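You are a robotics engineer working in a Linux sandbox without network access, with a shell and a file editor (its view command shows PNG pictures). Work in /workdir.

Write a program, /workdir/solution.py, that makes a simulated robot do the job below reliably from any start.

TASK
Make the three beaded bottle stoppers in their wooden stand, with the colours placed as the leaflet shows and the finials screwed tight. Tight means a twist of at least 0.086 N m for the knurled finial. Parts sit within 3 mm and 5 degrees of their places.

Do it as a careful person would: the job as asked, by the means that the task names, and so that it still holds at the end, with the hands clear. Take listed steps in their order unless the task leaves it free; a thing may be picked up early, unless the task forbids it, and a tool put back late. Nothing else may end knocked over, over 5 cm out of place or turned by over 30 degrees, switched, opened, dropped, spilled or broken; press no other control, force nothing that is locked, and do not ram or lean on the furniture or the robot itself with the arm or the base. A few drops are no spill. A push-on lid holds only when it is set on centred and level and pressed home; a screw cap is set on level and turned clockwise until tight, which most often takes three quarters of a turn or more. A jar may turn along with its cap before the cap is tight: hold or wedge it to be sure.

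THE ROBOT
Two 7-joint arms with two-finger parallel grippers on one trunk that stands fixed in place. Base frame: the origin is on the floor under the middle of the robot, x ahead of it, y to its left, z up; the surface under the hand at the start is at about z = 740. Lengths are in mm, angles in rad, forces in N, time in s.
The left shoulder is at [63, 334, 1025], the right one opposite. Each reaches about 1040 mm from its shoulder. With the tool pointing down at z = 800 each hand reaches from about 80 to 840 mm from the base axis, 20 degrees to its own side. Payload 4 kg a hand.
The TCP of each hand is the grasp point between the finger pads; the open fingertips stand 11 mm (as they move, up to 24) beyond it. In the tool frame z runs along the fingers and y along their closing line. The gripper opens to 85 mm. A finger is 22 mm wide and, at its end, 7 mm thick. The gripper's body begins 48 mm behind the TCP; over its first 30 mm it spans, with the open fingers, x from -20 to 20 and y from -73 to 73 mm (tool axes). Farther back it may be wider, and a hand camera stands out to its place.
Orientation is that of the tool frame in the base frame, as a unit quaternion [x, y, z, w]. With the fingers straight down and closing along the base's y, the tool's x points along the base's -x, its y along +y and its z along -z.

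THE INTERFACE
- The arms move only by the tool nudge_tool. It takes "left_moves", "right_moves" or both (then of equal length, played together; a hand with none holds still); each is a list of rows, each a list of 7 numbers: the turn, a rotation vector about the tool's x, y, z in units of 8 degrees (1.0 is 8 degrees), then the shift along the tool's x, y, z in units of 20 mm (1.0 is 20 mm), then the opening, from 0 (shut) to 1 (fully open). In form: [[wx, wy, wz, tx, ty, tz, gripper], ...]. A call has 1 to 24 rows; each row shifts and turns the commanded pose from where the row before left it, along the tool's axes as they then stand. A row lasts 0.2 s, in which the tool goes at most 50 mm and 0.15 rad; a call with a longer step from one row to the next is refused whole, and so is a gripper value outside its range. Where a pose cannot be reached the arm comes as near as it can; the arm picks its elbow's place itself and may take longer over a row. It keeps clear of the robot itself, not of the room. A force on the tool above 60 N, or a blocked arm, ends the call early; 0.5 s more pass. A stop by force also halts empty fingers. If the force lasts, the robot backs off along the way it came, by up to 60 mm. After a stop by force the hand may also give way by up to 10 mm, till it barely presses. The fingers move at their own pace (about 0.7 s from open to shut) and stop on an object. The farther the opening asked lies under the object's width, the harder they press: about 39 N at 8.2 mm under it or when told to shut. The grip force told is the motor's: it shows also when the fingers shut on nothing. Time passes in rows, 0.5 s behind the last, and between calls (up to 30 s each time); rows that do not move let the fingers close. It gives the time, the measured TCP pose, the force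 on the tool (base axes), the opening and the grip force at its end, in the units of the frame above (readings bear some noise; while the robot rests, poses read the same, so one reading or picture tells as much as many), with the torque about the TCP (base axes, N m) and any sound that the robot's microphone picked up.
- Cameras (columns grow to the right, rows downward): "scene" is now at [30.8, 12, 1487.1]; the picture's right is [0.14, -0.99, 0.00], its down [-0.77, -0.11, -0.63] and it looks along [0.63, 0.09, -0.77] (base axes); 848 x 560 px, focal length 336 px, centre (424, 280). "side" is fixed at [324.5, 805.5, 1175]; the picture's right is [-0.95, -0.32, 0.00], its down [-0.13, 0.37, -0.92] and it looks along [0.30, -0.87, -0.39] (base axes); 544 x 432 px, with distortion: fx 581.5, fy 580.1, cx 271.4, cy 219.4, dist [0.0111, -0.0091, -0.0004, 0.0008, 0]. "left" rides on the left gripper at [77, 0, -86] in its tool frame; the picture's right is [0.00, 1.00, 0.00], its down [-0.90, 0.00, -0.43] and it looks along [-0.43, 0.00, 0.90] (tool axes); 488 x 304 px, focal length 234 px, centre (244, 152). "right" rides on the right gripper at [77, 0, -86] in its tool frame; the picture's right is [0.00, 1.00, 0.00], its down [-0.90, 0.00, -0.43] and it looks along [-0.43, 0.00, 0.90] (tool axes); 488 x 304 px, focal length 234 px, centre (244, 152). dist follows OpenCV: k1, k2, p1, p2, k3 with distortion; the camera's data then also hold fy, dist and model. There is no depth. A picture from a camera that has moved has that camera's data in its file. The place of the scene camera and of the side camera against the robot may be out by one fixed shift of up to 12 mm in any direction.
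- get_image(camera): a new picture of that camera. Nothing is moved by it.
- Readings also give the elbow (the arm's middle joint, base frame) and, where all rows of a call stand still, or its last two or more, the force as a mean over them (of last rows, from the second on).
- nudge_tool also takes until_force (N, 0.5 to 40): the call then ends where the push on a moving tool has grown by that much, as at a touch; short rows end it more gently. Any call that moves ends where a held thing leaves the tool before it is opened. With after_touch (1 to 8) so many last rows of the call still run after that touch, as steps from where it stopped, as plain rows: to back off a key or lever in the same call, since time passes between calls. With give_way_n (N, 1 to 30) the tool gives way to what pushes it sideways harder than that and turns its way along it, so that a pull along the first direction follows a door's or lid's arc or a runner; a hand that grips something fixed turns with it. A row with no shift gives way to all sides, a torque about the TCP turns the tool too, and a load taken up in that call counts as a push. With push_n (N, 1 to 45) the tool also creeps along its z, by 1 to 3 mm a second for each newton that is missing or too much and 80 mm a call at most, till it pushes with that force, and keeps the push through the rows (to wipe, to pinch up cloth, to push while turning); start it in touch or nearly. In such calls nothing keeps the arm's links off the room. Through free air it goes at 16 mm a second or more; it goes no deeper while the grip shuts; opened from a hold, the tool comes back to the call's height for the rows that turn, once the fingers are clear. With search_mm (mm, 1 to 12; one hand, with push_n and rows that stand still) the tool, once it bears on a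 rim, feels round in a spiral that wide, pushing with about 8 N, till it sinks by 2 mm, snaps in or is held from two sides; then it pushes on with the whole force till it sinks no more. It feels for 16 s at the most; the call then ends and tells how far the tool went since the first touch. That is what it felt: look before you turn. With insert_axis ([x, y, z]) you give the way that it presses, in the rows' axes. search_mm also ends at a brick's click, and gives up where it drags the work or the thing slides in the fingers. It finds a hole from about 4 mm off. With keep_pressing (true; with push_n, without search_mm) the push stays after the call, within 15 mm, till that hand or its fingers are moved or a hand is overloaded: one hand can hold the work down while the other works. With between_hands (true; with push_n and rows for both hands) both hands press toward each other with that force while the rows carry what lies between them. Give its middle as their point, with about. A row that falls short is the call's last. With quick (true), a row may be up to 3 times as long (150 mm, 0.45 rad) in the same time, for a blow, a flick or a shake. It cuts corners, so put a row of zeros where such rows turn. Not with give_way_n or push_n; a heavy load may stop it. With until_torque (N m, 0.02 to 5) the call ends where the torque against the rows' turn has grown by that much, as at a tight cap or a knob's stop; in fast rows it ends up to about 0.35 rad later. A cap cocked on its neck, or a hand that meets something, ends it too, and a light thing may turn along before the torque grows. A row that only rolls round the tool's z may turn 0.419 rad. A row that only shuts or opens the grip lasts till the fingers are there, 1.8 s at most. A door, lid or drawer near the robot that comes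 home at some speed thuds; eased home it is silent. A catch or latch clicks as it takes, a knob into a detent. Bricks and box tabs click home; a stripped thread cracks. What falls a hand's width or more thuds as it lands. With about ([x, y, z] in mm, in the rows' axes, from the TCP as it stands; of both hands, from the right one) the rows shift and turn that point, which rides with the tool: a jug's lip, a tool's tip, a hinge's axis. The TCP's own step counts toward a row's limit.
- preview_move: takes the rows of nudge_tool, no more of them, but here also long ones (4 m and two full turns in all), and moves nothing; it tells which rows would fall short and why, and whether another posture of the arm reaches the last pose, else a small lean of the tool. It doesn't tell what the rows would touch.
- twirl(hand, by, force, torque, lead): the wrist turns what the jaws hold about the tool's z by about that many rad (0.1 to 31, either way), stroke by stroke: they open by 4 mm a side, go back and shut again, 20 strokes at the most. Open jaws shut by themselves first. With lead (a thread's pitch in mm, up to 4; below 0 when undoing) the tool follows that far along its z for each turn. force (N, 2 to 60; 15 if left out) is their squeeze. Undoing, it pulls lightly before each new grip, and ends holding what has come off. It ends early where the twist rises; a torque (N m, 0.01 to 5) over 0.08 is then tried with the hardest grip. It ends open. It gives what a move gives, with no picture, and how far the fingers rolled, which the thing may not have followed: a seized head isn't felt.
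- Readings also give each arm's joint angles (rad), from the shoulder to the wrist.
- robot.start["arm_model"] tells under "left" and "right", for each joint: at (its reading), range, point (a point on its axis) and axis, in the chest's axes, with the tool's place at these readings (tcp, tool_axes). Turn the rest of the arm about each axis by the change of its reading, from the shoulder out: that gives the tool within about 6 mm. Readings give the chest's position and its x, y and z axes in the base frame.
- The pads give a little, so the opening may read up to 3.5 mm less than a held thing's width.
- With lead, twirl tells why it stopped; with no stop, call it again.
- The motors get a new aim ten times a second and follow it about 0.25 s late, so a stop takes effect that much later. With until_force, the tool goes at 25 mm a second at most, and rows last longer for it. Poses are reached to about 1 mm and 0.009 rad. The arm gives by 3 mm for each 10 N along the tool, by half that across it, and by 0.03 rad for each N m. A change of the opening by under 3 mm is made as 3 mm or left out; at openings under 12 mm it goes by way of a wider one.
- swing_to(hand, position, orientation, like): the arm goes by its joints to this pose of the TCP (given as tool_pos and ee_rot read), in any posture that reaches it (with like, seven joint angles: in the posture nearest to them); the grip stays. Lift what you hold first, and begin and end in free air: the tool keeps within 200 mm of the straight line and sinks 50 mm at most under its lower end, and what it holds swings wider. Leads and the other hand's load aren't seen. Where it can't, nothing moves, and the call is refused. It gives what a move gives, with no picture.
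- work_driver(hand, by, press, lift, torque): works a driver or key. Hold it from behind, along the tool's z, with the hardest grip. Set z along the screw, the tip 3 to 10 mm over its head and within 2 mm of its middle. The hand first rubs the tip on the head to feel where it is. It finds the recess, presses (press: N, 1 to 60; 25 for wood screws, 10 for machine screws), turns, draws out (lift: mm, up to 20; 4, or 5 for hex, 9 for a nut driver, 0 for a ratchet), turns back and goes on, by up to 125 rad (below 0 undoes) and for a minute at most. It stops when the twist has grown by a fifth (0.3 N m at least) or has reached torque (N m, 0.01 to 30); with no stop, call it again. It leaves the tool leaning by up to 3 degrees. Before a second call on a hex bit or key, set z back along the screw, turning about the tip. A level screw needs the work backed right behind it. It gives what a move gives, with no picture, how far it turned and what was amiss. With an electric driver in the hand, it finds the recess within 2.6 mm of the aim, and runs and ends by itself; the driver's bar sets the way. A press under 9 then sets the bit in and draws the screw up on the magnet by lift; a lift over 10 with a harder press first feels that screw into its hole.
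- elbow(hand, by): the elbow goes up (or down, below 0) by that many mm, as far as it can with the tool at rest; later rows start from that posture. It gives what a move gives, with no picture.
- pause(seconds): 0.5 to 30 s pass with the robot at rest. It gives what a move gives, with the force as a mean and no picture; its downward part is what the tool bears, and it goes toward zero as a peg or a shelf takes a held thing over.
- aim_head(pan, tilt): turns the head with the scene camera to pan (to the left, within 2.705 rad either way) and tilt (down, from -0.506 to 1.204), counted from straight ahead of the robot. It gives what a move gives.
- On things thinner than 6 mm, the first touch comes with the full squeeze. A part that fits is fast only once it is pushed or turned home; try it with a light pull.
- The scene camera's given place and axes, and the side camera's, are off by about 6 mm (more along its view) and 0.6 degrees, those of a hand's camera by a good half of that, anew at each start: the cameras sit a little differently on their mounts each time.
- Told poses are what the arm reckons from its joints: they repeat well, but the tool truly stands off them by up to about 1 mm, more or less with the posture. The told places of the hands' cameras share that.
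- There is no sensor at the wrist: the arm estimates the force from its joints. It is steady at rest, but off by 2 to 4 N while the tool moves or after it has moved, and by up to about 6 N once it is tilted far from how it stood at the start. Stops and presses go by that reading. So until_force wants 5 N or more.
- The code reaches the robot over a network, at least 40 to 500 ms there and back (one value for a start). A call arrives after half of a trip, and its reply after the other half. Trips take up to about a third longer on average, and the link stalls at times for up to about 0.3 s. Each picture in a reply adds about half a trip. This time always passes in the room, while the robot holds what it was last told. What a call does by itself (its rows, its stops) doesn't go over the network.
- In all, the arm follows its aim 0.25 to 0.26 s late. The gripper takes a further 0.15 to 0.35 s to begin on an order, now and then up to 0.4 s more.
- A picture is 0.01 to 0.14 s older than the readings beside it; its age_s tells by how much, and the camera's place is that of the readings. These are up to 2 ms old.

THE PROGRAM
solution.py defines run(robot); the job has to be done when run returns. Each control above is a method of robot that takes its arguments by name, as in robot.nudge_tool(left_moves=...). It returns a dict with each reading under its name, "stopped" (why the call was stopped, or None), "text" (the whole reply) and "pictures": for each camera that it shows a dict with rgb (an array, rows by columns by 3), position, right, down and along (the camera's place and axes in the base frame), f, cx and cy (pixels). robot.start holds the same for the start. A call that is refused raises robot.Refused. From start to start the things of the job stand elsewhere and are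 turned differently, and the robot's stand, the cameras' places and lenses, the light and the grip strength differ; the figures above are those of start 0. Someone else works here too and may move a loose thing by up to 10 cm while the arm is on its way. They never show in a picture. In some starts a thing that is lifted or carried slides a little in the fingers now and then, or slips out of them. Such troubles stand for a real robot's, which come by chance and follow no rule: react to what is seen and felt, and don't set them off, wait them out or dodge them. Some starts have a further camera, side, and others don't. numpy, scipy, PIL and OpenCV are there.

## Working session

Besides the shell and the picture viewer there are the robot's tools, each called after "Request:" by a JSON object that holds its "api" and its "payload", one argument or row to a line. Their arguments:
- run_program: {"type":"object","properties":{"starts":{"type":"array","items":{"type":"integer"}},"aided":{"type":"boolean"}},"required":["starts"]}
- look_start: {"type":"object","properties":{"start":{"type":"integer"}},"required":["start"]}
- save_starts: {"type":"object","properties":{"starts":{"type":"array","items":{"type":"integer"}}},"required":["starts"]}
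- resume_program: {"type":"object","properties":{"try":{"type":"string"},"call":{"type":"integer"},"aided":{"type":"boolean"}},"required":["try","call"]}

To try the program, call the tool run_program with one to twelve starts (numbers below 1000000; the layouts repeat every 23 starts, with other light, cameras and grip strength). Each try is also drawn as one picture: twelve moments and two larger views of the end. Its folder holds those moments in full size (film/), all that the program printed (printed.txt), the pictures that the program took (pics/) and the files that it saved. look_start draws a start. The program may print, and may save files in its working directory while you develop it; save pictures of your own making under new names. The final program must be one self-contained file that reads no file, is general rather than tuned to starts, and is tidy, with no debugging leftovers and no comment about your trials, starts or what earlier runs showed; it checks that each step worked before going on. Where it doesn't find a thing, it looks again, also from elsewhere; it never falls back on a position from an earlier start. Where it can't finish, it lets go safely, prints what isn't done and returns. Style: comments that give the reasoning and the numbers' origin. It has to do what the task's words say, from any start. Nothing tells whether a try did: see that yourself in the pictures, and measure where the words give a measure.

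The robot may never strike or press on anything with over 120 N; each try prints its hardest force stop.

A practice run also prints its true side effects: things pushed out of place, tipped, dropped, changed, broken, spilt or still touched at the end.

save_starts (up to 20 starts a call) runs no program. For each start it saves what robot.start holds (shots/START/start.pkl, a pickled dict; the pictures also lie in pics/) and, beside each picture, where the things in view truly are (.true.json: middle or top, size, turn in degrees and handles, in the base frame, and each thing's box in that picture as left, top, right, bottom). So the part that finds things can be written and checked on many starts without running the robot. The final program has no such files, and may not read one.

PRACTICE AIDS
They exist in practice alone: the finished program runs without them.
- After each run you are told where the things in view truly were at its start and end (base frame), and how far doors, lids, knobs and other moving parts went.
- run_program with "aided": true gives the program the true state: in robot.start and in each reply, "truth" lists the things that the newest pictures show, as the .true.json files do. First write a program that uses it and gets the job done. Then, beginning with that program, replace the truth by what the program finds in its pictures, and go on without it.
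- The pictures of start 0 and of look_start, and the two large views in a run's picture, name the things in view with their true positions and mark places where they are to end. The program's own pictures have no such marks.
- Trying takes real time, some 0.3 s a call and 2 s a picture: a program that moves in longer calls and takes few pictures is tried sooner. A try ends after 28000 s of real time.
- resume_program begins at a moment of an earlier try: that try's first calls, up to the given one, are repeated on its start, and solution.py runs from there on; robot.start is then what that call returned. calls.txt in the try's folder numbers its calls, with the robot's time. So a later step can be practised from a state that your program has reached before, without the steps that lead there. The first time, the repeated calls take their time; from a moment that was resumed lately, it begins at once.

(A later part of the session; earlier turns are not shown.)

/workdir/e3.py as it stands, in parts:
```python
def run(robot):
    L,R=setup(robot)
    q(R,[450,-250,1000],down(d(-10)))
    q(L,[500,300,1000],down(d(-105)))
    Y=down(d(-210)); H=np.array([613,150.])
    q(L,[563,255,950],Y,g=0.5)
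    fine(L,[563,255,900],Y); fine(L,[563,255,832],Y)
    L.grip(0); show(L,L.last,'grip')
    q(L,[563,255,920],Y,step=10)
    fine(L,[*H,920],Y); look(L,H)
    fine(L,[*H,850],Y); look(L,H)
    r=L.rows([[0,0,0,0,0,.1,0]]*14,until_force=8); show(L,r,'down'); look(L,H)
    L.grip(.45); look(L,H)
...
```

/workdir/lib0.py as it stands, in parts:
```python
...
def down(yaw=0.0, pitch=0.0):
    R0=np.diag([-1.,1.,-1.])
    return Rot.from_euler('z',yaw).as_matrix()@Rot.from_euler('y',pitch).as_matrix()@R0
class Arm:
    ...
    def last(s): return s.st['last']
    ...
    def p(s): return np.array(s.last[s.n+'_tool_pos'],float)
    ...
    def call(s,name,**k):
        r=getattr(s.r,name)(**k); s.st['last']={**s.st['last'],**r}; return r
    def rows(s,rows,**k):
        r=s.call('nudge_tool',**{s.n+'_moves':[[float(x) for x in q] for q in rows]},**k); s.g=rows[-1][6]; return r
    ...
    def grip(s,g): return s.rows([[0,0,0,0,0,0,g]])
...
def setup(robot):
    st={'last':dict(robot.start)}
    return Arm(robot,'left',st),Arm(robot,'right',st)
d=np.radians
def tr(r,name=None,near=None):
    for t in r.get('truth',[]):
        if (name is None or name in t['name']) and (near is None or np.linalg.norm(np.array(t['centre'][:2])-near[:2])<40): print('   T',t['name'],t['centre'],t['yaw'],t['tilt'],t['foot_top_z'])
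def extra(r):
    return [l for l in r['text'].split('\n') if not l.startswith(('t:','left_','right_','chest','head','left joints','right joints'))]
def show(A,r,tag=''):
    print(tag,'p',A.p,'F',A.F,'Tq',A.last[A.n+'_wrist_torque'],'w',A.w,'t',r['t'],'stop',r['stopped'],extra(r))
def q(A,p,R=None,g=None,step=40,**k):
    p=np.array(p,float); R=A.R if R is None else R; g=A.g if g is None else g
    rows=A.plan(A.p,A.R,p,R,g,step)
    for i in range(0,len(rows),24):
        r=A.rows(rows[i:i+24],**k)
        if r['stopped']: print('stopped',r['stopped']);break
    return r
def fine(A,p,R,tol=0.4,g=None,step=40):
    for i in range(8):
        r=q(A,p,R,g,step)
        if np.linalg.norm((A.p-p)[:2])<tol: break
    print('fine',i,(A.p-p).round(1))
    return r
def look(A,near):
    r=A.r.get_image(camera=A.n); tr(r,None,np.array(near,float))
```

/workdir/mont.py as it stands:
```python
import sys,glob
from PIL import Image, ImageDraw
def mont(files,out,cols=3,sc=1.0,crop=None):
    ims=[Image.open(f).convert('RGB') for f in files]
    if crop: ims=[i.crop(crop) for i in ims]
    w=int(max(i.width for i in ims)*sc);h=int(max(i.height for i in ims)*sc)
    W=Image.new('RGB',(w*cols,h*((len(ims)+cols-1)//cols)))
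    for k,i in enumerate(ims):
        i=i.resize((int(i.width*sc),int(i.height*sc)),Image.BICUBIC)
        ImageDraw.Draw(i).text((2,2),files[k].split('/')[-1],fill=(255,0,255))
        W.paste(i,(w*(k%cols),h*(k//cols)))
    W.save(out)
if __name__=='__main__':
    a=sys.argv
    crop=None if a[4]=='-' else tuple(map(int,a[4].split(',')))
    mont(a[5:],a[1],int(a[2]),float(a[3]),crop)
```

```bash
cd /workdir; sed -i 's/H=np.array(\[613,150.\])/H=np.array([613,160.])/' e3.py
python3 - <<'E'
s=open('lib0.py').read()
s=s.replace("'stop',r['stopped'],extra(r))","[e[:150] for e in extra(r)])")
open('lib0.py','w').write(s)
E
cat lib0.py e3.py > solution.py; head -30 runs/005_start0/printed.txt | cut -c1-200
```

```text
fine 1 [-0.1  0.2 -0.1]
fine 7 [0.3 0.4 0. ]
grip p [563.1 255.4 832.9] F [0.6 1.2 0. ] Tq [-0.07, 0.08, 0.08] w 24.0 t 21.3 stop None []
fine 7 [-0.2 -1.2 -0.8]
   T stopper blank [613.0, 148.0, 896.0] -90.0 0 [844.0, 948.0]
fine 7 [-0.2 -1.1  0.7]
   T stopper blank [612.0, 149.0, 827.0] -90.0 15 [773.0, 881.0]
down p [613.2 150.1 847.5] F [ 0.  -0.1  1.8] Tq [0.19, -0.02, 0.24] w 25.2 t 43.9 stop stopped in row 4 (left hand): the force on the tool changed by as much as was asked; the commanded pose now lies
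   T stopper blank [612.0, 150.0, 823.0] -90.0 15 [770.0, 877.0]
   T stopper blank [613.0, 157.0, 812.0] -90.0 0 [760.0, 864.0]
   T stopper blank [613.0, 157.0, 812.0] -90.0 0 [760.0, 864.0]
fine 0 [0.2 0.2 0.7]
   T white disc bead [563.0, 330.0, 766.0] -90.0 0 [760.0, 772.0]
grip p [563.2 330.2 785.7] F [-0.3  2.2  1.2] Tq [-0.22, -0.03, 0.07] w 26.8 t 55.1 stop None []
fine 0 [ 0.3  0.1 -0.7]
   T white disc bead [612.0, 148.0, 899.0] -91.0 0 [893.0, 906.0]
   T stopper blank [613.0, 157.0, 812.0] -90.0 0 [760.0, 864.0]
fine 0 [ 0.  -0.3  0.6]
   T white disc bead [613.0, 149.0, 874.0] -90.0 0 [868.0, 880.0]
   T stopper blank [613.0, 157.0, 812.0] -90.0 0 [760.0, 864.0]
down p [613.8 149.4 889.9] F [ 1.5 -0.3  1.3] Tq [0.1, 0.2, 0.29] w 26.8 t 62.4 stop stopped in row 4 (left hand): the force on the tool changed by as much as was asked; the commanded pose now lies on
   T white disc bead [613.0, 149.0, 870.0] -90.0 0 [864.0, 876.0]
   T stopper blank [613.0, 157.0, 812.0] -90.0 0 [760.0, 864.0]
search p [614.7 148.4 888.9] F [-1.5  1.2  8.1] Tq [-0.09, 0.04, 0.07] w 26.8 t 80.1 stop None ['the left tool went since the first touch: [1.0, -0.8, -0.9]']
   T white disc bead [614.0, 148.0, 869.0] -89.0 5 [862.0, 876.0]
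   T stopper blank [613.0, 158.0, 812.0] -90.0 2 [760.0, 865.0]
down p [615.2 148.5 861.1] F [ 0.8 -3.1  1.8] Tq [-0.02, 0.05, 0.1] w 26.8 t 83.2 stop stopped in row 9 (left hand): the force on the tool changed by as much as was asked; the commanded pose now lies 
   T white disc bead [614.0, 147.0, 842.0] -90.0 28 [830.0, 853.0]
   T stopper blank [612.0, 160.0, 813.0] -90.0 6 [760.0, 866.0]
   T stopper blank [613.0, 158.0, 812.0] -90.0 0 [760.0, 864.0]
```

Request:
{"api": "run_program", "payload": {
  "starts": [0],
  "aided": true
}}

```text
start 0: the program ran to its end; ended at 119 s after 97 calls; force stops 0; side effects: stopper is still touched; picture: runs/006_start0/film.png
truly, at the start (base frame, mm): stopper blank middle [703.0, 255.0, 810.0], turned -90.0 degrees; white disc bead middle [563.0, 330.0, 766.0], turned -90.0 degrees; blue swirl bead middle [706.0, 194.0, 767.0], turned -49.0 degrees; stopper blank middle [633.0, 255.0, 810.0], turned -90.0 degrees; yellow disc bead middle [703.0, 330.0, 766.0], turned -90.0 degrees; green swirl bead middle [481.0, 28.0, 767.0], turned -125.0 degrees; stopper blank middle [563.0, 255.0, 810.0], turned -90.0 degrees; purple disc bead middle [633.0, 330.0, 766.0], turned -90.0 degrees; orange swirl bead middle [737.0, 116.0, 767.0], turned -24.0 degrees; knurled finial middle [669.0, -232.0, 750.0], turned 9.0 degrees; knurled finial middle [758.0, -196.0, 764.0], turned 0.0 degrees; knurled finial middle [499.0, 108.0, 764.0], turned -170.0 degrees; stopper stand middle [613.0, 90.0, 781.0], turned -90.0 degrees; stopper board middle [613.0, 90.0, 769.0], turned -90.0 degrees
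truly, at the end (base frame, mm): stopper blank middle [703.0, 255.0, 810.0], turned -90.0 degrees; white disc bead middle [613.0, 160.0, 824.0], turned -90.0 degrees; blue swirl bead middle [613.0, 159.0, 843.0], turned -50.0 degrees; stopper blank middle [633.0, 255.0, 810.0], turned -90.0 degrees; yellow disc bead middle [703.0, 330.0, 766.0], turned -90.0 degrees; green swirl bead middle [481.0, 28.0, 767.0], turned -125.0 degrees; stopper blank middle [613.0, 159.0, 812.0], turned -90.0 degrees; purple disc bead middle [633.0, 330.0, 766.0], turned -90.0 degrees; orange swirl bead middle [737.0, 116.0, 767.0], turned -24.0 degrees; knurled finial middle [669.0, -232.0, 750.0], turned 9.0 degrees; knurled finial middle [758.0, -196.0, 764.0], turned 0.0 degrees; knurled finial middle [500.0, 115.0, 764.0], turned -166.0 degrees; stopper stand middle [613.0, 90.0, 781.0], turned -90.0 degrees; stopper board middle [613.0, 90.0, 769.0], turned -90.0 degrees; stopper leaflet middle [886.0, 90.0, 873.0], turned -90.0 degrees
0.0, 824.0] -90.0 0 [818.0, 830.0]
   T stopper blank [613.0, 159.0, 812.0] -90.0 0 [760.0, 864.0]
fine 7 [0.3 0.7 0.3]
   T blue swirl bead [706.0, 194.0, 767.0] -49.0 0 [754.0, 780.0]
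grip p [706.1 194.4 782.3] F [-0.8  0.6  0.6] Tq [0.02, -0.03, 0.13] w 32.8 t 74.5 []
fine 1 [ 0.1 -0.3 -1.4]
   T white disc bead [613.0, 160.0, 824.0] -90.0 0 [818.0, 830.0]
   T blue swirl bead [612.0, 159.0, 904.0] -50.0 1 [890.0, 917.0]
   T stopper blank [613.0, 159.0, 812.0] -90.0 0 [760.0, 864.0]
fine 7 [-0.2  0.  -0.4]
   T white disc bead [613.0, 160.0, 824.0] -90.0 0 [818.0, 830.0]
   T blue swirl bead [612.0, 160.0, 881.0] -50.0 0 [868.0, 894.0]
   T stopper blank [613.0, 159.0, 812.0] -90.0 0 [760.0, 864.0]
down p [613.1 159.7 858.2] F [-1.1 -0.9  3.4] Tq [0.16, -0.16, 0.2] w 32.8 t 91.5 ["stopped in row 15 (left hand): the force on the tool changed by as much as was asked; the commanded pose now lies on the row's line, as far along as t"]
   T white disc bead [613.0, 160.0, 824.0] -90.0 0 [818.0, 830.0]
   T blue swirl bead [612.0, 159.0, 843.0] -50.0 0 [830.0, 856.0]
   T stopper blank [613.0, 159.0, 812.0] -90.0 0 [760.0, 864.0]
   T white disc bead [613.0, 160.0, 824.0] -90.0 0 [818.0, 830.0]
   T blue swirl bead [613.0, 159.0, 843.0] -50.0 0 [830.0, 856.0]
   T stopper blank [613.0, 159.0, 812.0] -90.0 0 [760.0, 864.0]
fine 3 [-0.1 -0.1  0.2]
   T knurled finial [499.0, 108.0, 764.0] -170.0 0 [754.0, 774.0]
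grip p [498.8 107.8 781. ] F [-0.9  1.6  2.3] Tq [-0.16, -0.1, 0.11] w 20.8 t 104.0 []
stopped stopped in row 5 (left hand): the held thing left the tool; the commanded pose is now the measured one
fine 7 [0.1 1.1 0.3]
   T white disc bead [613.0, 160.0, 824.0] -90.0 0 [818.0, 830.0]
   T blue swirl bead [613.0, 159.0, 843.0] -50.0 0 [830.0, 856.0]
   T stopper blank [613.0, 159.0, 812.0] -90.0 0 [760.0, 864.0]
fine 1 [-0.2  0.1  0.3]
   T white disc bead [613.0, 160.0, 824.0] -90.0 0 [818.0, 830.0]
   T blue swirl bead [613.0, 159.0, 843.0] -50.0 0 [830.0, 856.0]
   T stopper blank [613.0, 159.0, 812.0] -90.0 0 [760.0, 864.0]
down p [613.3 159.9 888.2] F [ 2.   1.1 -0.4] Tq [-0.01, 0.29, 0.31] w 0.0 t 118.8 ["stopped in row 7 (left hand): the force on the tool changed by as much as was asked; the commanded pose now lies on the row's line, as far along as th"]
   T white disc bead [613.0, 160.0, 824.0] -90.0 0 [818.0, 830.0]
   T blue swirl bead [613.0, 159.0, 843.0] -50.0 0 [830.0, 856.0]
   T stopper blank [613.0, 159.0, 812.0] -90.0 0 [760.0, 864.0]
```

```bash
cd /workdir; cut -c1-160 runs/006_start0/printed.txt | head -48; tail -3 runs/006_start0/calls.txt; ls runs/006_start0/pics/*left.png | wc -l;  python3 mont.py v/a.png 5 1.5 124,60,364,304 $(ls runs/006_start0/pics/*left.png | grep -v 000_)
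```

```text
fine 7 [0.5 0.3 0.1]
fine 0 [ 0.4  0.  -0.7]
grip p [563.4 255.5 831.7] F [-0.2  2.2  2.4] Tq [0.01, -0.2, 0.06] w 24.0 t 21.1 []
fine 1 [ 0.3 -0.2 -0.1]
   T stopper blank [612.0, 159.0, 898.0] -90.0 1 [846.0, 950.0]
fine 1 [ 0.  -0.3  0. ]
   T stopper blank [612.0, 159.0, 828.0] -90.0 1 [776.0, 880.0]
down p [613.1 159.1 833.9] F [ 0.6 -0.5  4. ] Tq [-0.01, 0.09, 0.32] w 24.0 t 33.4 ["stopped in row 12 (left hand): the force on the tool changed by as much as 
   T stopper blank [612.0, 159.0, 812.0] -90.0 1 [760.0, 864.0]
   T stopper blank [612.0, 159.0, 812.0] -90.0 0 [760.0, 864.0]
   T stopper blank [612.0, 159.0, 812.0] -90.0 0 [760.0, 864.0]
fine 1 [ 0.1  0.1 -0.2]
   T white disc bead [563.0, 330.0, 766.0] -90.0 0 [760.0, 772.0]
grip p [562.9 330.1 784.8] F [-1.5  0.2 -0.3] Tq [0.0, -0.26, 0.06] w 26.8 t 44.9 []
fine 4 [ 0.1 -0.1  0.1]
   T white disc bead [612.0, 160.0, 901.0] -90.0 1 [895.0, 908.0]
   T stopper blank [612.0, 159.0, 812.0] -90.0 0 [760.0, 864.0]
fine 1 [-0.1  0.3  0.4]
   T white disc bead [612.0, 160.0, 874.0] -90.0 0 [868.0, 880.0]
   T stopper blank [612.0, 159.0, 812.0] -90.0 0 [760.0, 864.0]
down p [613.  159.7 842.8] F [-0.2 -1.2  0.8] Tq [0.16, 0.04, 0.25] w 26.8 t 60.0 ["stopped in row 20 (left hand): the force on the tool changed by as much as w
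   T white disc bead [613.0, 160.0, 824.0] -90.0 0 [818.0, 830.0]
   T stopper blank [613.0, 159.0, 812.0] -90.0 0 [760.0, 864.0]
   T white disc bead [613.0, 160.0, 824.0] -90.0 0 [818.0, 830.0]
   T stopper blank [613.0, 159.0, 812.0] -90.0 0 [760.0, 864.0]
fine 7 [0.3 0.7 0.3]
   T blue swirl bead [706.0, 194.0, 767.0] -49.0 0 [754.0, 780.0]
grip p [706.1 194.4 782.3] F [-0.8  0.6  0.6] Tq [0.02, -0.03, 0.13] w 32.8 t 74.5 []
fine 1 [ 0.1 -0.3 -1.4]
   T white disc bead [613.0, 160.0, 824.0] -90.0 0 [818.0, 830.0]
   T blue swirl bead [612.0, 159.0, 904.0] -50.0 1 [890.0, 917.0]
   T stopper blank [613.0, 159.0, 812.0] -90.0 0 [760.0, 864.0]
fine 7 [-0.2  0.  -0.4]
   T white disc bead [613.0, 160.0, 824.0] -90.0 0 [818.0, 830.0]
   T blue swirl bead [612.0, 160.0, 881.0] -50.0 0 [868.0, 894.0]
   T stopper blank [613.0, 159.0, 812.0] -90.0 0 [760.0, 864.0]
down p [613.1 159.7 858.2] F [-1.1 -0.9  3.4] Tq [0.16, -0.16, 0.2] w 32.8 t 91.5 ["stopped in row 15 (left hand): the force on the tool changed by as much as w
   T white disc bead [613.0, 160.0, 824.0] -90.0 0 [818.0, 830.0]
   T blue swirl bead [612.0, 159.0, 843.0] -50.0 0 [830.0, 856.0]
   T stopper blank [613.0, 159.0, 812.0] -90.0 0 [760.0, 864.0]
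   T white disc bead [613.0, 160.0, 824.0] -90.0 0 [818.0, 830.0]
   T blue swirl bead [613.0, 159.0, 843.0] -50.0 0 [830.0, 856.0]
   T stopper blank [613.0, 159.0, 812.0] -90.0 0 [760.0, 864.0]
fine 3 [-0.1 -0.1  0.2]
   T knurled finial [499.0, 108.0, 764.0] -170.0 0 [754.0, 774.0]
grip p [498.8 107.8 781. ] F [-0.9  1.6  2.3] Tq [-0.16, -0.1, 0.11] w 20.8 t 104.0 []
stopped stopped in row 5 (left hand): the held thing left the tool; the commanded pose is now the measured one
fine 7 [0.1 1.1 0.3]
95 116.5 s get_image
96 118.8 s nudge_tool
97 119.1 s get_image
20
```

View /workdir/v/a.png

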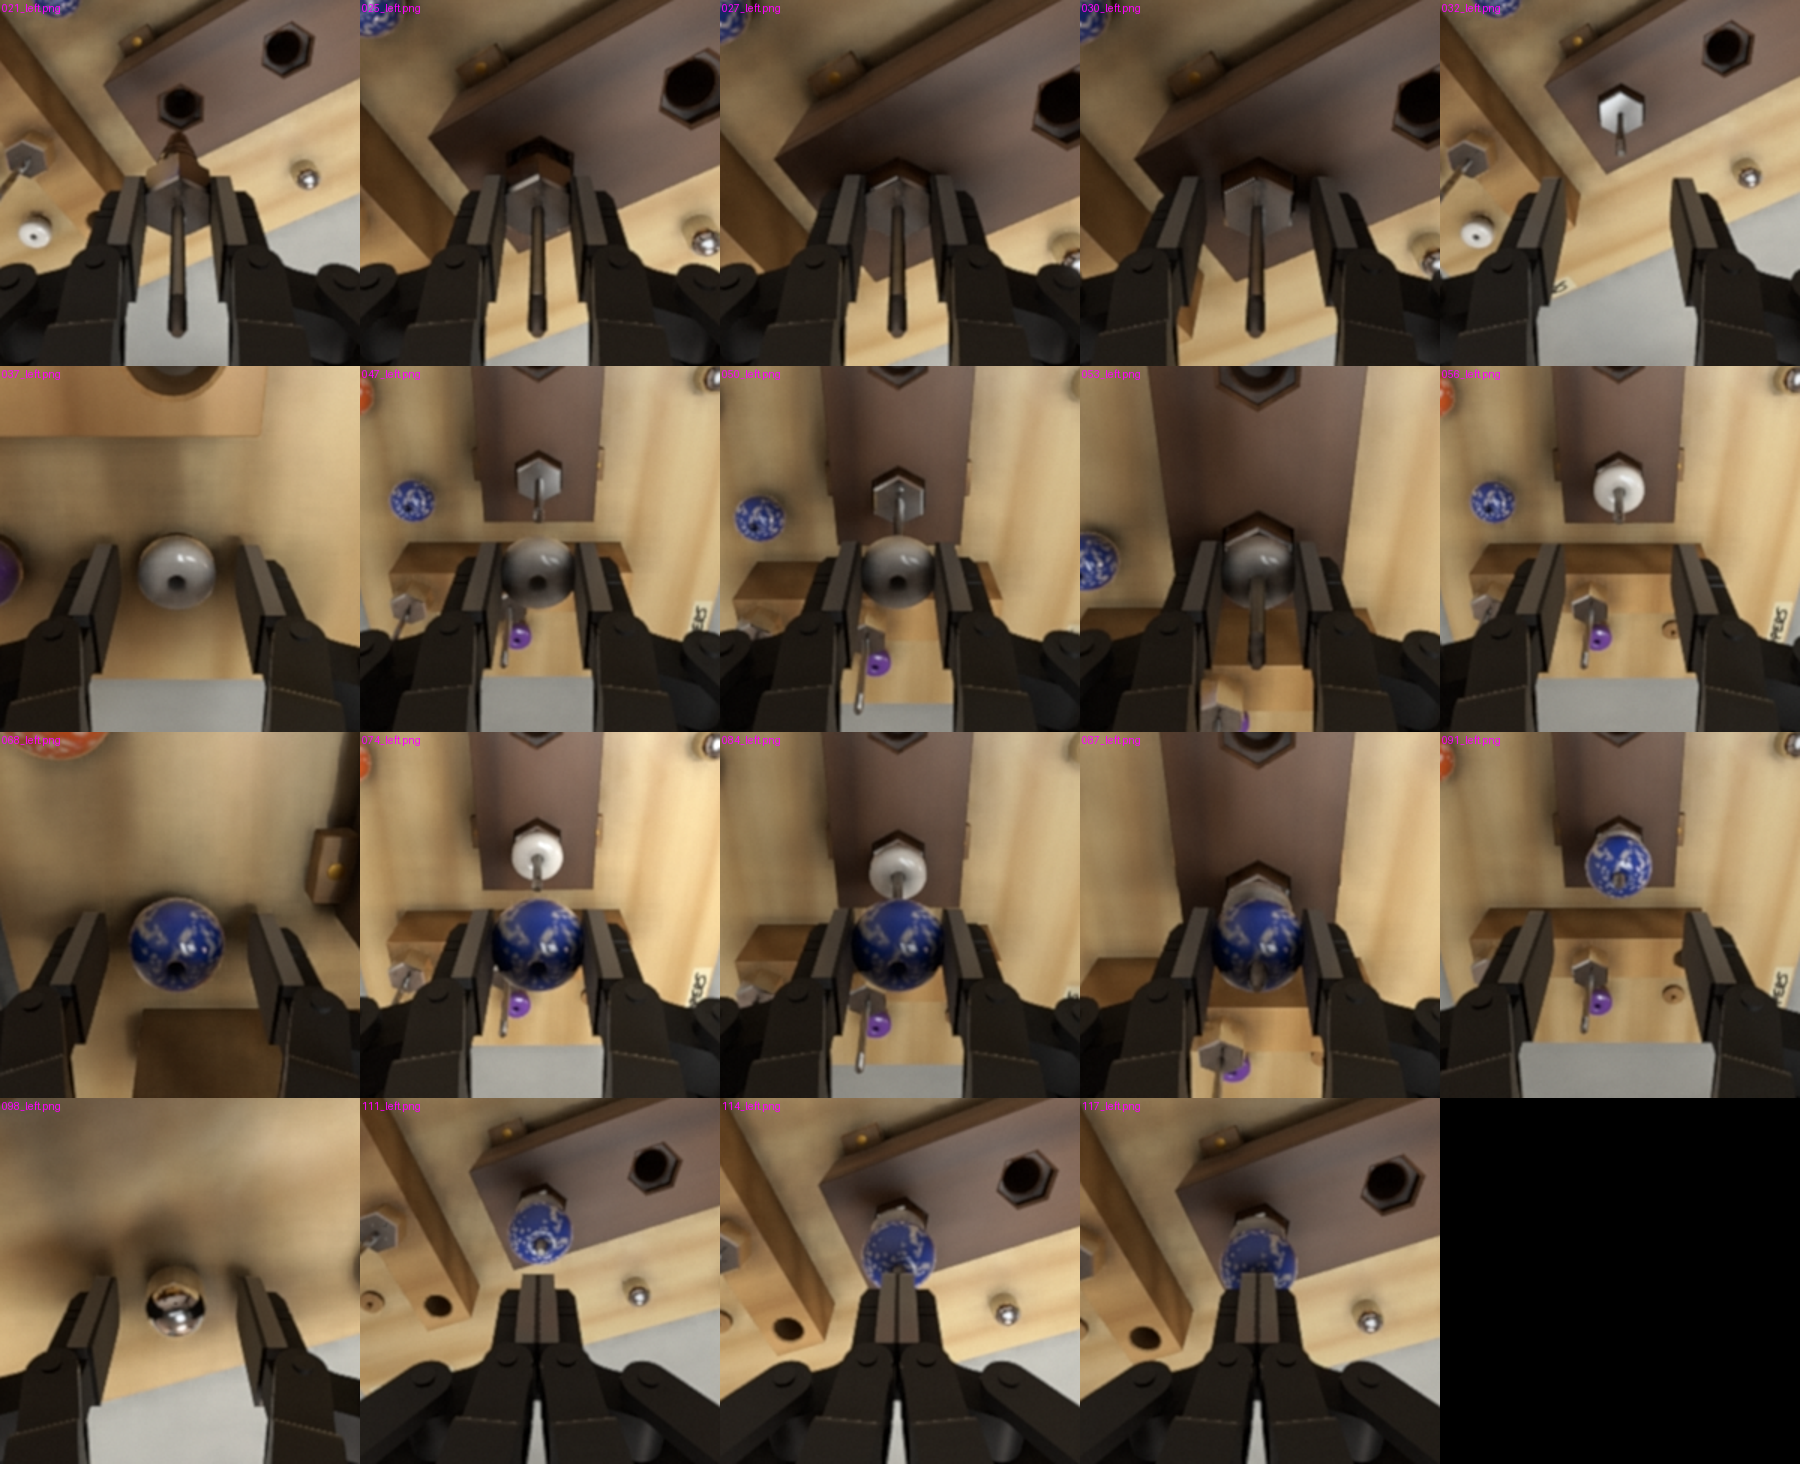

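```bash
cd /workdir; cat > e4.py <<'E'
def run(robot):
    L,R=setup(robot)
    H=np.array([613,160.])
    B=[500,115]; Y=down(d(-200))
    q(L,[*H,920],Y,g=.5)
    q(L,[*B,920],Y,g=.5); fine(L,[*B,781],Y); look(L,B); L.grip(0); show(L,L.last,'grip')
    q(L,[*B,920],Y,step=20); 
    fine(L,[*H,920],Y)
    fine(L,[*H,896],Y); look(L,H)
    r=L.rows([[0,0,0,0,0,.1,0]]*12,until_force=6); show(L,r,'down'); look(L,H)
    for k in range(5):
        r=L.call('twirl',hand='left',by=6.3,force=15,torque=0.12,lead=1.0); show(L,r,'twirl'); look(L,H)
E
cat lib0.py e4.py > solution.py
```

```text
(no output)
```

Request:
{"api": "resume_program", "payload": {
  "try": "runs/006_start0",
  "call": 97,
  "aided": true
}}

```text
start 0: the program ran to its end; ended at 300 s after 36 calls; force stops 0; side effects: none; picture: runs/007_start0/film.png
truly, at the start (base frame, mm): stopper blank middle [703.0, 255.0, 810.0], turned -90.0 degrees; white disc bead middle [563.0, 330.0, 766.0], turned -90.0 degrees; blue swirl bead middle [706.0, 194.0, 767.0], turned -49.0 degrees; stopper blank middle [633.0, 255.0, 810.0], turned -90.0 degrees; yellow disc bead middle [703.0, 330.0, 766.0], turned -90.0 degrees; green swirl bead middle [481.0, 28.0, 767.0], turned -125.0 degrees; stopper blank middle [563.0, 255.0, 810.0], turned -90.0 degrees; purple disc bead middle [633.0, 330.0, 766.0], turned -90.0 degrees; orange swirl bead middle [737.0, 116.0, 767.0], turned -24.0 degrees; knurled finial middle [669.0, -232.0, 750.0], turned 9.0 degrees; knurled finial middle [758.0, -196.0, 764.0], turned 0.0 degrees; knurled finial middle [499.0, 108.0, 764.0], turned -170.0 degrees; stopper stand middle [613.0, 90.0, 781.0], turned -90.0 degrees; stopper board middle [613.0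, 90.0, 769.0], turned -90.0 degrees
truly, at the end (base frame, mm): stopper blank middle [703.0, 255.0, 810.0], turned -90.0 degrees; white disc bead middle [613.0, 158.0, 824.0], turned -93.0 degrees; blue swirl bead middle [613.0, 158.0, 843.0], turned -53.0 degrees; stopper blank middle [633.0, 255.0, 810.0], turned -90.0 degrees; yellow disc bead middle [703.0, 330.0, 766.0], turned -90.0 degrees; green swirl bead middle [481.0, 28.0, 767.0], turned -125.0 degrees; stopper blank middle [613.0, 158.0, 812.0], turned -93.0 degrees; purple disc bead middle [633.0, 330.0, 766.0], turned -90.0 degrees; orange swirl bead middle [737.0, 116.0, 767.0], turned -24.0 degrees; knurled finial middle [669.0, -232.0, 750.0], turned 9.0 degrees; knurled finial middle [758.0, -196.0, 764.0], turned 0.0 degrees; knurled finial middle [613.0, 158.0, 867.0], turned -167.0 degrees; stopper stand middle [613.0, 90.0, 781.0], turned -90.0 degrees; stopper board middle [613.0, 90.0, 769.0], turned -90.0 degrees; stopper leaflet middle [886.0, 90.0, 873.0], turned -90.0 degrees
0.0, 864.0]
   T knurled finial [613.0, 159.0, 879.0] -166.0 0 [869.0, 889.0]
down p [613.1 159.6 887.5] F [ 1.  -1.6  0.3] Tq [0.25, 0.09, 0.21] w 20.4 t 147.3 ["stopped in row 8 (left hand): the force on the tool changed by as much as was asked; the commanded pose now lies on the row's line, as far along as th"]
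   T white disc bead [613.0, 159.0, 824.0] -89.0 0 [818.0, 830.0]
   T blue swirl bead [613.0, 159.0, 843.0] -49.0 0 [830.0, 856.0]
   T stopper blank [613.0, 159.0, 812.0] -90.0 0 [760.0, 864.0]
   T knurled finial [613.0, 159.0, 871.0] -167.0 0 [861.0, 881.0]
twirl p [613.5 159.2 886.9] F [1.7 0.2 1.7] Tq [0.03, 0.33, 0.06] w 31.6 t 170.6 ['fingers rolled: 6.283', 'strokes: 3']
   T white disc bead [613.0, 159.0, 824.0] -94.0 0 [818.0, 830.0]
   T blue swirl bead [613.0, 159.0, 843.0] -54.0 0 [830.0, 856.0]
   T stopper blank [613.0, 159.0, 812.0] -94.0 0 [760.0, 864.0]
   T knurled finial [613.0, 159.0, 870.0] -166.0 0 [860.0, 880.0]
twirl p [613.  159.7 885.6] F [-2.1  1.9  0.1] Tq [-0.18, -0.32, 0.08] w 31.6 t 202.2 ['fingers rolled: 6.283', 'strokes: 3']
   T white disc bead [613.0, 159.0, 824.0] -94.0 0 [818.0, 830.0]
   T blue swirl bead [613.0, 159.0, 843.0] -54.0 0 [830.0, 856.0]
   T stopper blank [613.0, 158.0, 812.0] -94.0 0 [760.0, 864.0]
   T knurled finial [613.0, 158.0, 869.0] -166.0 0 [859.0, 879.0]
twirl p [613.4 159.4 885.3] F [1.1 0.6 0.6] Tq [-0.13, 0.21, 0.08] w 31.6 t 234.3 ['fingers rolled: 6.283', 'strokes: 3']
   T white disc bead [613.0, 159.0, 824.0] -94.0 0 [818.0, 830.0]
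   T blue swirl bead [613.0, 159.0, 843.0] -54.0 0 [830.0, 856.0]
   T stopper blank [613.0, 158.0, 812.0] -94.0 0 [760.0, 864.0]
   T knurled finial [613.0, 158.0, 868.0] -166.0 0 [858.0, 878.0]
twirl p [612.  160.4 885.1] F [ 0.5 -0.3  1. ] Tq [0.17, 0.05, 0.08] w 31.6 t 266.8 ['fingers rolled: 6.283', 'strokes: 3']
   T white disc bead [613.0, 158.0, 824.0] -94.0 0 [818.0, 830.0]
   T blue swirl bead [613.0, 158.0, 843.0] -54.0 0 [830.0, 856.0]
   T stopper blank [613.0, 158.0, 812.0] -94.0 0 [760.0, 864.0]
   T knurled finial [613.0, 158.0, 868.0] -167.0 0 [858.0, 878.0]
twirl p [613.  160.3 884.8] F [1.5 0.  0. ] Tq [0.1, 0.24, 0.1] w 31.6 t 299.1 ['fingers rolled: 6.283', 'strokes: 3']
   T white disc bead [613.0, 158.0, 824.0] -93.0 0 [818.0, 830.0]
   T blue swirl bead [613.0, 158.0, 843.0] -53.0 0 [830.0, 856.0]
   T stopper blank [613.0, 158.0, 812.0] -93.0 0 [760.0, 864.0]
   T knurled finial [613.0, 158.0, 867.0] -167.0 0 [857.0, 877.0]
```

```bash
cd /workdir; tail -2 runs/007_start0/calls.txt; cat > e4.py <<'E'
def run(robot):
    L,R=setup(robot)
    H=np.array([613,160.])
    for k in range(2):
        r=L.call('twirl',hand='left',by=12,force=15,torque=0.12,lead=0.8); show(L,r,'twirl'); tr(robot.get_image(camera='left'),'finial',H)
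        print(r['text'][:300])
        print({k:v for k,v in r.items() if not k.startswith(('left','right','chest','head','text','truth'))})
    L.g=0.37
    L.grip(0)
    for k in range(10):
        r=L.rows([[0,0,0.125,0,0,0,0]]); print(np.degrees(np.arctan2(L.R[1,0],L.R[0,0])).round(2),L.last['left_wrist_torque'],extra(r)); 
    look(L,H)
    for k in range(14):
        r=L.rows([[0,0,-0.125,0,0,0,0]]); print(np.degrees(np.arctan2(L.R[1,0],L.R[0,0])).round(2),L.last['left_wrist_torque'],extra(r)); 
    look(L,H)
    L.grip(.5); q(L,[*H,920]);look(L,H)
E
cat lib0.py e4.py > solution.py
```

```text
132 299.1 s twirl
133 299.3 s get_image
```

Request:
{"api": "resume_program", "payload": {
  "try": "runs/007_start0",
  "call": 133,
  "aided": true
}}

```text
start 0: the program ran to its end; ended at 388 s after 34 calls; force stops 0; side effects: none; picture: runs/008_start0/film.png
truly, at the start (base frame, mm): stopper blank middle [703.0, 255.0, 810.0], turned -90.0 degrees; white disc bead middle [563.0, 330.0, 766.0], turned -90.0 degrees; blue swirl bead middle [706.0, 194.0, 767.0], turned -49.0 degrees; stopper blank middle [633.0, 255.0, 810.0], turned -90.0 degrees; yellow disc bead middle [703.0, 330.0, 766.0], turned -90.0 degrees; green swirl bead middle [481.0, 28.0, 767.0], turned -125.0 degrees; stopper blank middle [563.0, 255.0, 810.0], turned -90.0 degrees; purple disc bead middle [633.0, 330.0, 766.0], turned -90.0 degrees; orange swirl bead middle [737.0, 116.0, 767.0], turned -24.0 degrees; knurled finial middle [669.0, -232.0, 750.0], turned 9.0 degrees; knurled finial middle [758.0, -196.0, 764.0], turned 0.0 degrees; knurled finial middle [499.0, 108.0, 764.0], turned -170.0 degrees; stopper stand middle [613.0, 90.0, 781.0],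 turned -90.0 degrees; stopper board middle [613.0, 90.0, 769.0], turned -90.0 degrees
truly, at the end (base frame, mm): stopper blank middle [703.0, 255.0, 810.0], turned -90.0 degrees; white disc bead middle [613.0, 159.0, 824.0], turned -85.0 degrees; blue swirl bead middle [613.0, 158.0, 843.0], turned -46.0 degrees; stopper blank middle [633.0, 255.0, 810.0], turned -90.0 degrees; yellow disc bead middle [703.0, 330.0, 766.0], turned -90.0 degrees; green swirl bead middle [481.0, 28.0, 767.0], turned -125.0 degrees; stopper blank middle [613.0, 158.0, 812.0], turned -86.0 degrees; purple disc bead middle [633.0, 330.0, 766.0], turned -90.0 degrees; orange swirl bead middle [737.0, 116.0, 767.0], turned -24.0 degrees; knurled finial middle [669.0, -232.0, 750.0], turned 9.0 degrees; knurled finial middle [758.0, -196.0, 764.0], turned 0.0 degrees; knurled finial middle [613.0, 158.0, 866.0], turned -180.0 degrees; stopper stand middle [613.0, 90.0, 781.0], turned -90.0 degrees; stopper board middle [613.0, 90.0, 769.0], turned -90.0 degrees; stopper leaflet middle [886.0, 90.0, 873.0], turned -90.0 degrees
rce: [0.0, -0.4, -0.7]
left_mean force: [0.1, -0.23, -0.76]
left_wrist_torque: [0.11, 0.02, 0.02]
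left_opening: 31.6
left_grasp_force: 0.0
left_joint angles: [0.255, 0.764, -0.091, 1.255, 0.079, 1.
{'stopped': 'the twist at the wrist rose to the torque asked for', 't': 348.0, 'fingers rolled': 6.301, 'strokes': 5, 'pictures': {}}
twirl p [612.6 159.3 884.4] F [ 0.3 -0.7  2.5] Tq [0.12, 0.06, 0.11] w 31.6 t 359.9 ['fingers rolled: 0.035', 'strokes: 2', 'stopped: the twist at the wrist rose to the torque asked for']
   T knurled finial [613.0, 159.0, 866.0] 175.0 0 [856.0, 876.0]
t: 359.9
left_tool_pos: [612.6, 159.3, 884.4]
left_ee_rot: [0.93, -0.366, 0.009, -0.003]
left_wrist_force: [0.3, -0.7, 2.5]
left_mean force: [0.45, -0.65, 2.42]
left_wrist_torque: [0.12, 0.06, 0.11]
left_opening: 31.6
left_grasp_force: 0.0
left_joint angles: [0.234, 0.766, -0.129, 1.257, 0.106, 1.10
{'stopped': 'the twist at the wrist rose to the torque asked for', 't': 359.9, 'fingers rolled': 0.035, 'strokes': 2, 'pictures': {}}
-44.06 [0.11, 0.13, 0.1] []
-45.03 [-0.03, -0.17, 0.12] []
-45.8 [-0.08, -0.19, 0.24] []
-46.27 [-0.05, -0.1, 0.38] []
-47.55 [0.0, 0.05, 0.31] []
-48.52 [0.26, 0.11, 0.31] []
-49.55 [0.22, 0.01, 0.34] []
-50.47 [-0.02, 0.04, 0.37] []
-51.7 [-0.09, -0.12, 0.34] []
-52.47 [-0.2, 0.05, 0.35] []
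   T white disc bead [613.0, 158.0, 824.0] -95.0 0 [818.0, 830.0]
   T blue swirl bead [613.0, 158.0, 843.0] -55.0 0 [830.0, 856.0]
   T stopper blank [613.0, 158.0, 812.0] -95.0 0 [760.0, 864.0]
   T knurled finial [613.0, 158.0, 866.0] 170.0 0 [856.0, 876.0]
-51.95 [-0.3, 0.08, 0.11] []
-50.93 [-0.32, 0.1, 0.2] []
-50.06 [-0.02, -0.01, 0.17] []
-49.03 [0.07, 0.26, 0.2] []
-48.01 [-0.18, 0.15, 0.18] []
-47.03 [0.02, 0.09, 0.2] []
-46.05 [0.18, -0.01, 0.21] []
-45.03 [0.2, 0.04, 0.17] []
-44.05 [0.11, 0.1, 0.18] []
-43.07 [0.33, 0.18, 0.13] []
-42.31 [0.26, 0.23, 0.08] []
-41.48 [0.11, 0.33, 0.08] []
-40.25 [0.0, 0.44, 0.1] []
-39.41 [0.1, 0.32, 0.1] []
   T white disc bead [613.0, 159.0, 824.0] -85.0 0 [818.0, 830.0]
   T blue swirl bead [613.0, 158.0, 843.0] -45.0 0 [830.0, 856.0]
   T stopper blank [613.0, 158.0, 812.0] -85.0 0 [760.0, 864.0]
   T knurled finial [613.0, 158.0, 866.0] -180.0 0 [856.0, 876.0]
   T white disc bead [613.0, 159.0, 824.0] -85.0 0 [818.0, 830.0]
   T blue swirl bead [613.0, 158.0, 843.0] -46.0 0 [830.0, 856.0]
   T stopper blank [613.0, 158.0, 812.0] -86.0 0 [760.0, 864.0]
   T knurled finial [613.0, 158.0, 866.0] -180.0 0 [856.0, 876.0]
```

```bash
cd /workdir; grep -v '^left_\|^right_' runs/008_start0/printed.txt | cut -c1-330 | head -24
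```

```text
twirl p [612.5 159.3 884.2] F [ 0.  -0.4 -0.7] Tq [0.11, 0.02, 0.02] w 31.6 t 348.0 ['fingers rolled: 6.301', 'strokes: 5', 'stopped: the twist at the wrist rose to the torque asked for']
   T knurled finial [613.0, 158.0, 866.0] 179.0 0 [856.0, 876.0]
t: 348.0
{'stopped': 'the twist at the wrist rose to the torque asked for', 't': 348.0, 'fingers rolled': 6.301, 'strokes': 5, 'pictures': {}}
twirl p [612.6 159.3 884.4] F [ 0.3 -0.7  2.5] Tq [0.12, 0.06, 0.11] w 31.6 t 359.9 ['fingers rolled: 0.035', 'strokes: 2', 'stopped: the twist at the wrist rose to the torque asked for']
   T knurled finial [613.0, 159.0, 866.0] 175.0 0 [856.0, 876.0]
t: 359.9
{'stopped': 'the twist at the wrist rose to the torque asked for', 't': 359.9, 'fingers rolled': 0.035, 'strokes': 2, 'pictures': {}}
-44.06 [0.11, 0.13, 0.1] []
-45.03 [-0.03, -0.17, 0.12] []
-45.8 [-0.08, -0.19, 0.24] []
-46.27 [-0.05, -0.1, 0.38] []
-47.55 [0.0, 0.05, 0.31] []
-48.52 [0.26, 0.11, 0.31] []
-49.55 [0.22, 0.01, 0.34] []
-50.47 [-0.02, 0.04, 0.37] []
-51.7 [-0.09, -0.12, 0.34] []
-52.47 [-0.2, 0.05, 0.35] []
   T white disc bead [613.0, 158.0, 824.0] -95.0 0 [818.0, 830.0]
   T blue swirl bead [613.0, 158.0, 843.0] -55.0 0 [830.0, 856.0]
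   T stopper blank [613.0, 158.0, 812.0] -95.0 0 [760.0, 864.0]
   T knurled finial [613.0, 158.0, 866.0] 170.0 0 [856.0, 876.0]
-51.95 [-0.3, 0.08, 0.11] []
-50.93 [-0.32, 0.1, 0.2] []
```

```bash
cd /workdir; cat > e4.py <<'E'
def rel(robot):
    T=robot.get_image(camera='left')['truth']
    f=[t for t in T if 'finial' in t['name'] and t['centre'][2]>830][0]; b=[t for t in T if 'blank' in t['name'] and t['centre'][2]>811][0]
    return f['yaw'],b['yaw'],(f['yaw']-b['yaw'])%360,f['centre']
def run(robot):
    L,R=setup(robot)
    for tq in [0.03,0.05,0.07,0.09,0.09,0.12,0.15,0.2,0.25,0.3,0.4,0.5,0.7,1.0]:
        r=L.call('twirl',hand='left',by=8 if tq==0.03 else 2,force=15,torque=tq,lead=0.8); print(tq,extra(r),rel(robot))
E
cat lib0.py e4.py > solution.py
```

```text
(no output)
```

Request:
{"api": "resume_program", "payload": {
  "try": "runs/007_start0",
  "call": 133,
  "aided": true
}}

```text
start 0: the program ran to its end; ended at 557 s after 28 calls; force stops 0; side effects: none; picture: runs/009_start0/film.png
truly, at the start (base frame, mm): stopper blank middle [703.0, 255.0, 810.0], turned -90.0 degrees; white disc bead middle [563.0, 330.0, 766.0], turned -90.0 degrees; blue swirl bead middle [706.0, 194.0, 767.0], turned -49.0 degrees; stopper blank middle [633.0, 255.0, 810.0], turned -90.0 degrees; yellow disc bead middle [703.0, 330.0, 766.0], turned -90.0 degrees; green swirl bead middle [481.0, 28.0, 767.0], turned -125.0 degrees; stopper blank middle [563.0, 255.0, 810.0], turned -90.0 degrees; purple disc bead middle [633.0, 330.0, 766.0], turned -90.0 degrees; orange swirl bead middle [737.0, 116.0, 767.0], turned -24.0 degrees; knurled finial middle [669.0, -232.0, 750.0], turned 9.0 degrees; knurled finial middle [758.0,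 -196.0, 764.0], turned 0.0 degrees; knurled finial middle [499.0, 108.0, 764.0], turned -170.0 degrees; stopper stand middle [613.0, 90.0, 781.0], turned -90.0 degrees; stopper board middle [613.0, 90.0, 769.0], turned -90.0 degrees
truly, at the end (base frame, mm): stopper blank middle [703.0, 255.0, 810.0], turned -90.0 degrees; white disc bead middle [614.0, 158.0, 824.0], turned -95.0 degrees; blue swirl bead middle [614.0, 158.0, 843.0], turned -55.0 degrees; stopper blank middle [633.0, 255.0, 810.0], turned -90.0 degrees; yellow disc bead middle [703.0, 330.0, 766.0], turned -90.0 degrees; green swirl bead middle [481.0, 28.0, 767.0], turned -125.0 degrees; stopper blank middle [613.0, 158.0, 812.0], turned -95.0 degrees; purple disc bead middle [633.0, 330.0, 766.0], turned -90.0 degrees; orange swirl bead middle [737.0, 116.0, 767.0], turned -24.0 degrees; knurled finial middle [669.0, -232.0, 750.0], turned 9.0 degrees; knurled finial middle [758.0, -196.0, 764.0], turned 0.0 degrees; knurled finial middle [613.0, 158.0, 866.0], turned 167.0 degrees; stopper stand middle [613.0, 90.0, 781.0], turned -90.0 degrees; stopper board middle [613.0, 90.0, 769.0], turned -90.0 degrees; stopper leaflet middle [886.0, 90.0, 873.0], turned -90.0 degrees
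0.03 ['fingers rolled: 5.76', 'strokes: 4', 'stopped: the twist at the wrist rose to the torque asked for'] (-168.0, -91.0, 283.0, [613.0, 159.0, 866.0])
0.05 ['fingers rolled: 0.035', 'strokes: 2', 'stopped: the twist at the wrist rose to the torque asked for'] (-179.0, -92.0, 273.0, [613.0, 159.0, 866.0])
0.07 ['fingers rolled: 0.14', 'strokes: 2', 'stopped: the twist at the wrist rose to the torque asked for'] (179.0, -91.0, 270.0, [613.0, 159.0, 866.0])
0.09 ['fingers rolled: 0.035', 'strokes: 2', 'stopped: the twist at the wrist rose to the torque asked for'] (177.0, -92.0, 269.0, [613.0, 159.0, 866.0])
0.09 ['fingers rolled: 0.035', 'strokes: 2', 'stopped: the twist at the wrist rose to the torque asked for'] (176.0, -91.0, 267.0, [613.0, 158.0, 866.0])
0.12 ['fingers rolled: 0.035', 'strokes: 2', 'stopped: the twist at the wrist rose to the torque asked for'] (175.0, -93.0, 268.0, [613.0, 158.0, 866.0])
0.15 ['fingers rolled: 0.035', 'strokes: 2', 'stopped: the twist at the wrist rose to the torque asked for'] (174.0, -92.0, 266.0, [613.0, 158.0, 866.0])
0.2 ['fingers rolled: 0.157', 'strokes: 2', 'stopped: the twist at the wrist rose to the torque asked for'] (172.0, -94.0, 266.0, [613.0, 158.0, 866.0])
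0.25 ['fingers rolled: 0.14', 'strokes: 2', 'stopped: the twist at the wrist rose to the torque asked for'] (171.0, -94.0, 265.0, [613.0, 158.0, 866.0])
0.3 ['fingers rolled: 0.157', 'strokes: 2', 'stopped: the twist at the wrist rose to the torque asked for'] (171.0, -94.0, 265.0, [613.0, 158.0, 866.0])
0.4 ['fingers rolled: 2.007', 'strokes: 2'] (170.0, -95.0, 265.0, [613.0, 158.0, 866.0])
0.5 ['fingers rolled: 2.007', 'strokes: 2'] (168.0, -95.0, 263.0, [613.0, 158.0, 866.0])
0.7 ['fingers rolled: 2.007', 'strokes: 2'] (168.0, -95.0, 263.0, [613.0, 158.0, 866.0])
1.0 ['fingers rolled: 2.007', 'strokes: 2'] (167.0, -95.0, 262.0, [613.0, 158.0, 866.0])
```

```bash
cd /workdir; cat > e5.py <<'E'
def tp(robot,name,z=800):
    T=robot.get_image(camera='left')['truth']
    return [(t['name'][:6],t['centre'],t['tilt']) for t in T if any(n in t['name'] for n in name) and t['centre'][2]>811]
def sweep(L,H,Y,z0,depth,name):
    for off in [(0,1),(0,-1),(1.5,0),(-1.5,0),(0,1.5),(0,-2),(2.2,0),(-2.2,0),(0,2.5),(3,0),(-3,0)]:
        P=H+off
        for i in range(8):
            q(L,[*P,z0],Y)
            if np.linalg.norm(L.p[:2]-P)<.35: break
        p0=L.p
        r=L.rows([[0,0,0,0,0,.05,0]]*depth,until_force=6)
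        s=f"{name} off {(p0[:2]-H).round(1)} -> {(L.p-[*H,0]).round(1)} F {L.F} stop {bool(r['stopped'])}"
        if r['stopped'] and L.p[2]>z0-depth+3.5:
            r=L.rows([[0,0,0,0,0,0,0]]*2,push_n=6,search_mm=3); s+=f" search {(L.p-[*H,0]).round(1)} {extra(r)} t{r['t']}"
        print(s,tp(L.r,[name,'blank']))
        L.rows([[0,0,0,0,0,-(z0-L.p[2])/20/3,0]]*3)
def run(robot):
    L,R=setup(robot); L.g=0
    H=np.array([612.8,159.]); Y=down(d(-270))
    sweep(L,H,Y,892,12,'white')
    fine(L,[*H,893],Y)
    r=L.rows([[0,0,0,0,0,.15,0]]*22,until_force=6); show(L,r,'down')
    L.grip(.45); q(L,[*H,920],Y)
    B=[706,194]
    q(L,[*B,920],Y,g=.6); fine(L,[*B,782],Y); L.grip(0)
    q(L,[*B,920],Y,step=20); q(L,[*H,920],Y)
    sweep(L,H,Y,896,13,'blue')
    fine(L,[*H,897],Y)
    r=L.rows([[0,0,0,0,0,.15,0]]*22,until_force=6); show(L,r,'down')
    L.grip(.55); q(L,[*H,920],Y)
    B=[499,108]; Y=down(d(-200))
    q(L,[*B,920],Y,g=.5); fine(L,[*B,781],Y); L.grip(0)
    q(L,[*B,920],Y,step=20); q(L,[*H,920],Y)
    sweep(L,H,Y,895,7,'finial')
E
cat lib0.py e5.py > solution.py; grep -n get_image runs/006_start0/calls.txt | head -9
```

```text
17:17 27.7 s get_image
20:20 30.1 s get_image
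22:22 33.7 s get_image
24:24 35.5 s get_image
26:26 37.2 s get_image
30:30 43.0 s get_image
38:38 52.7 s get_image
41:41 55.1 s get_image
43:43 60.2 s get_image
```

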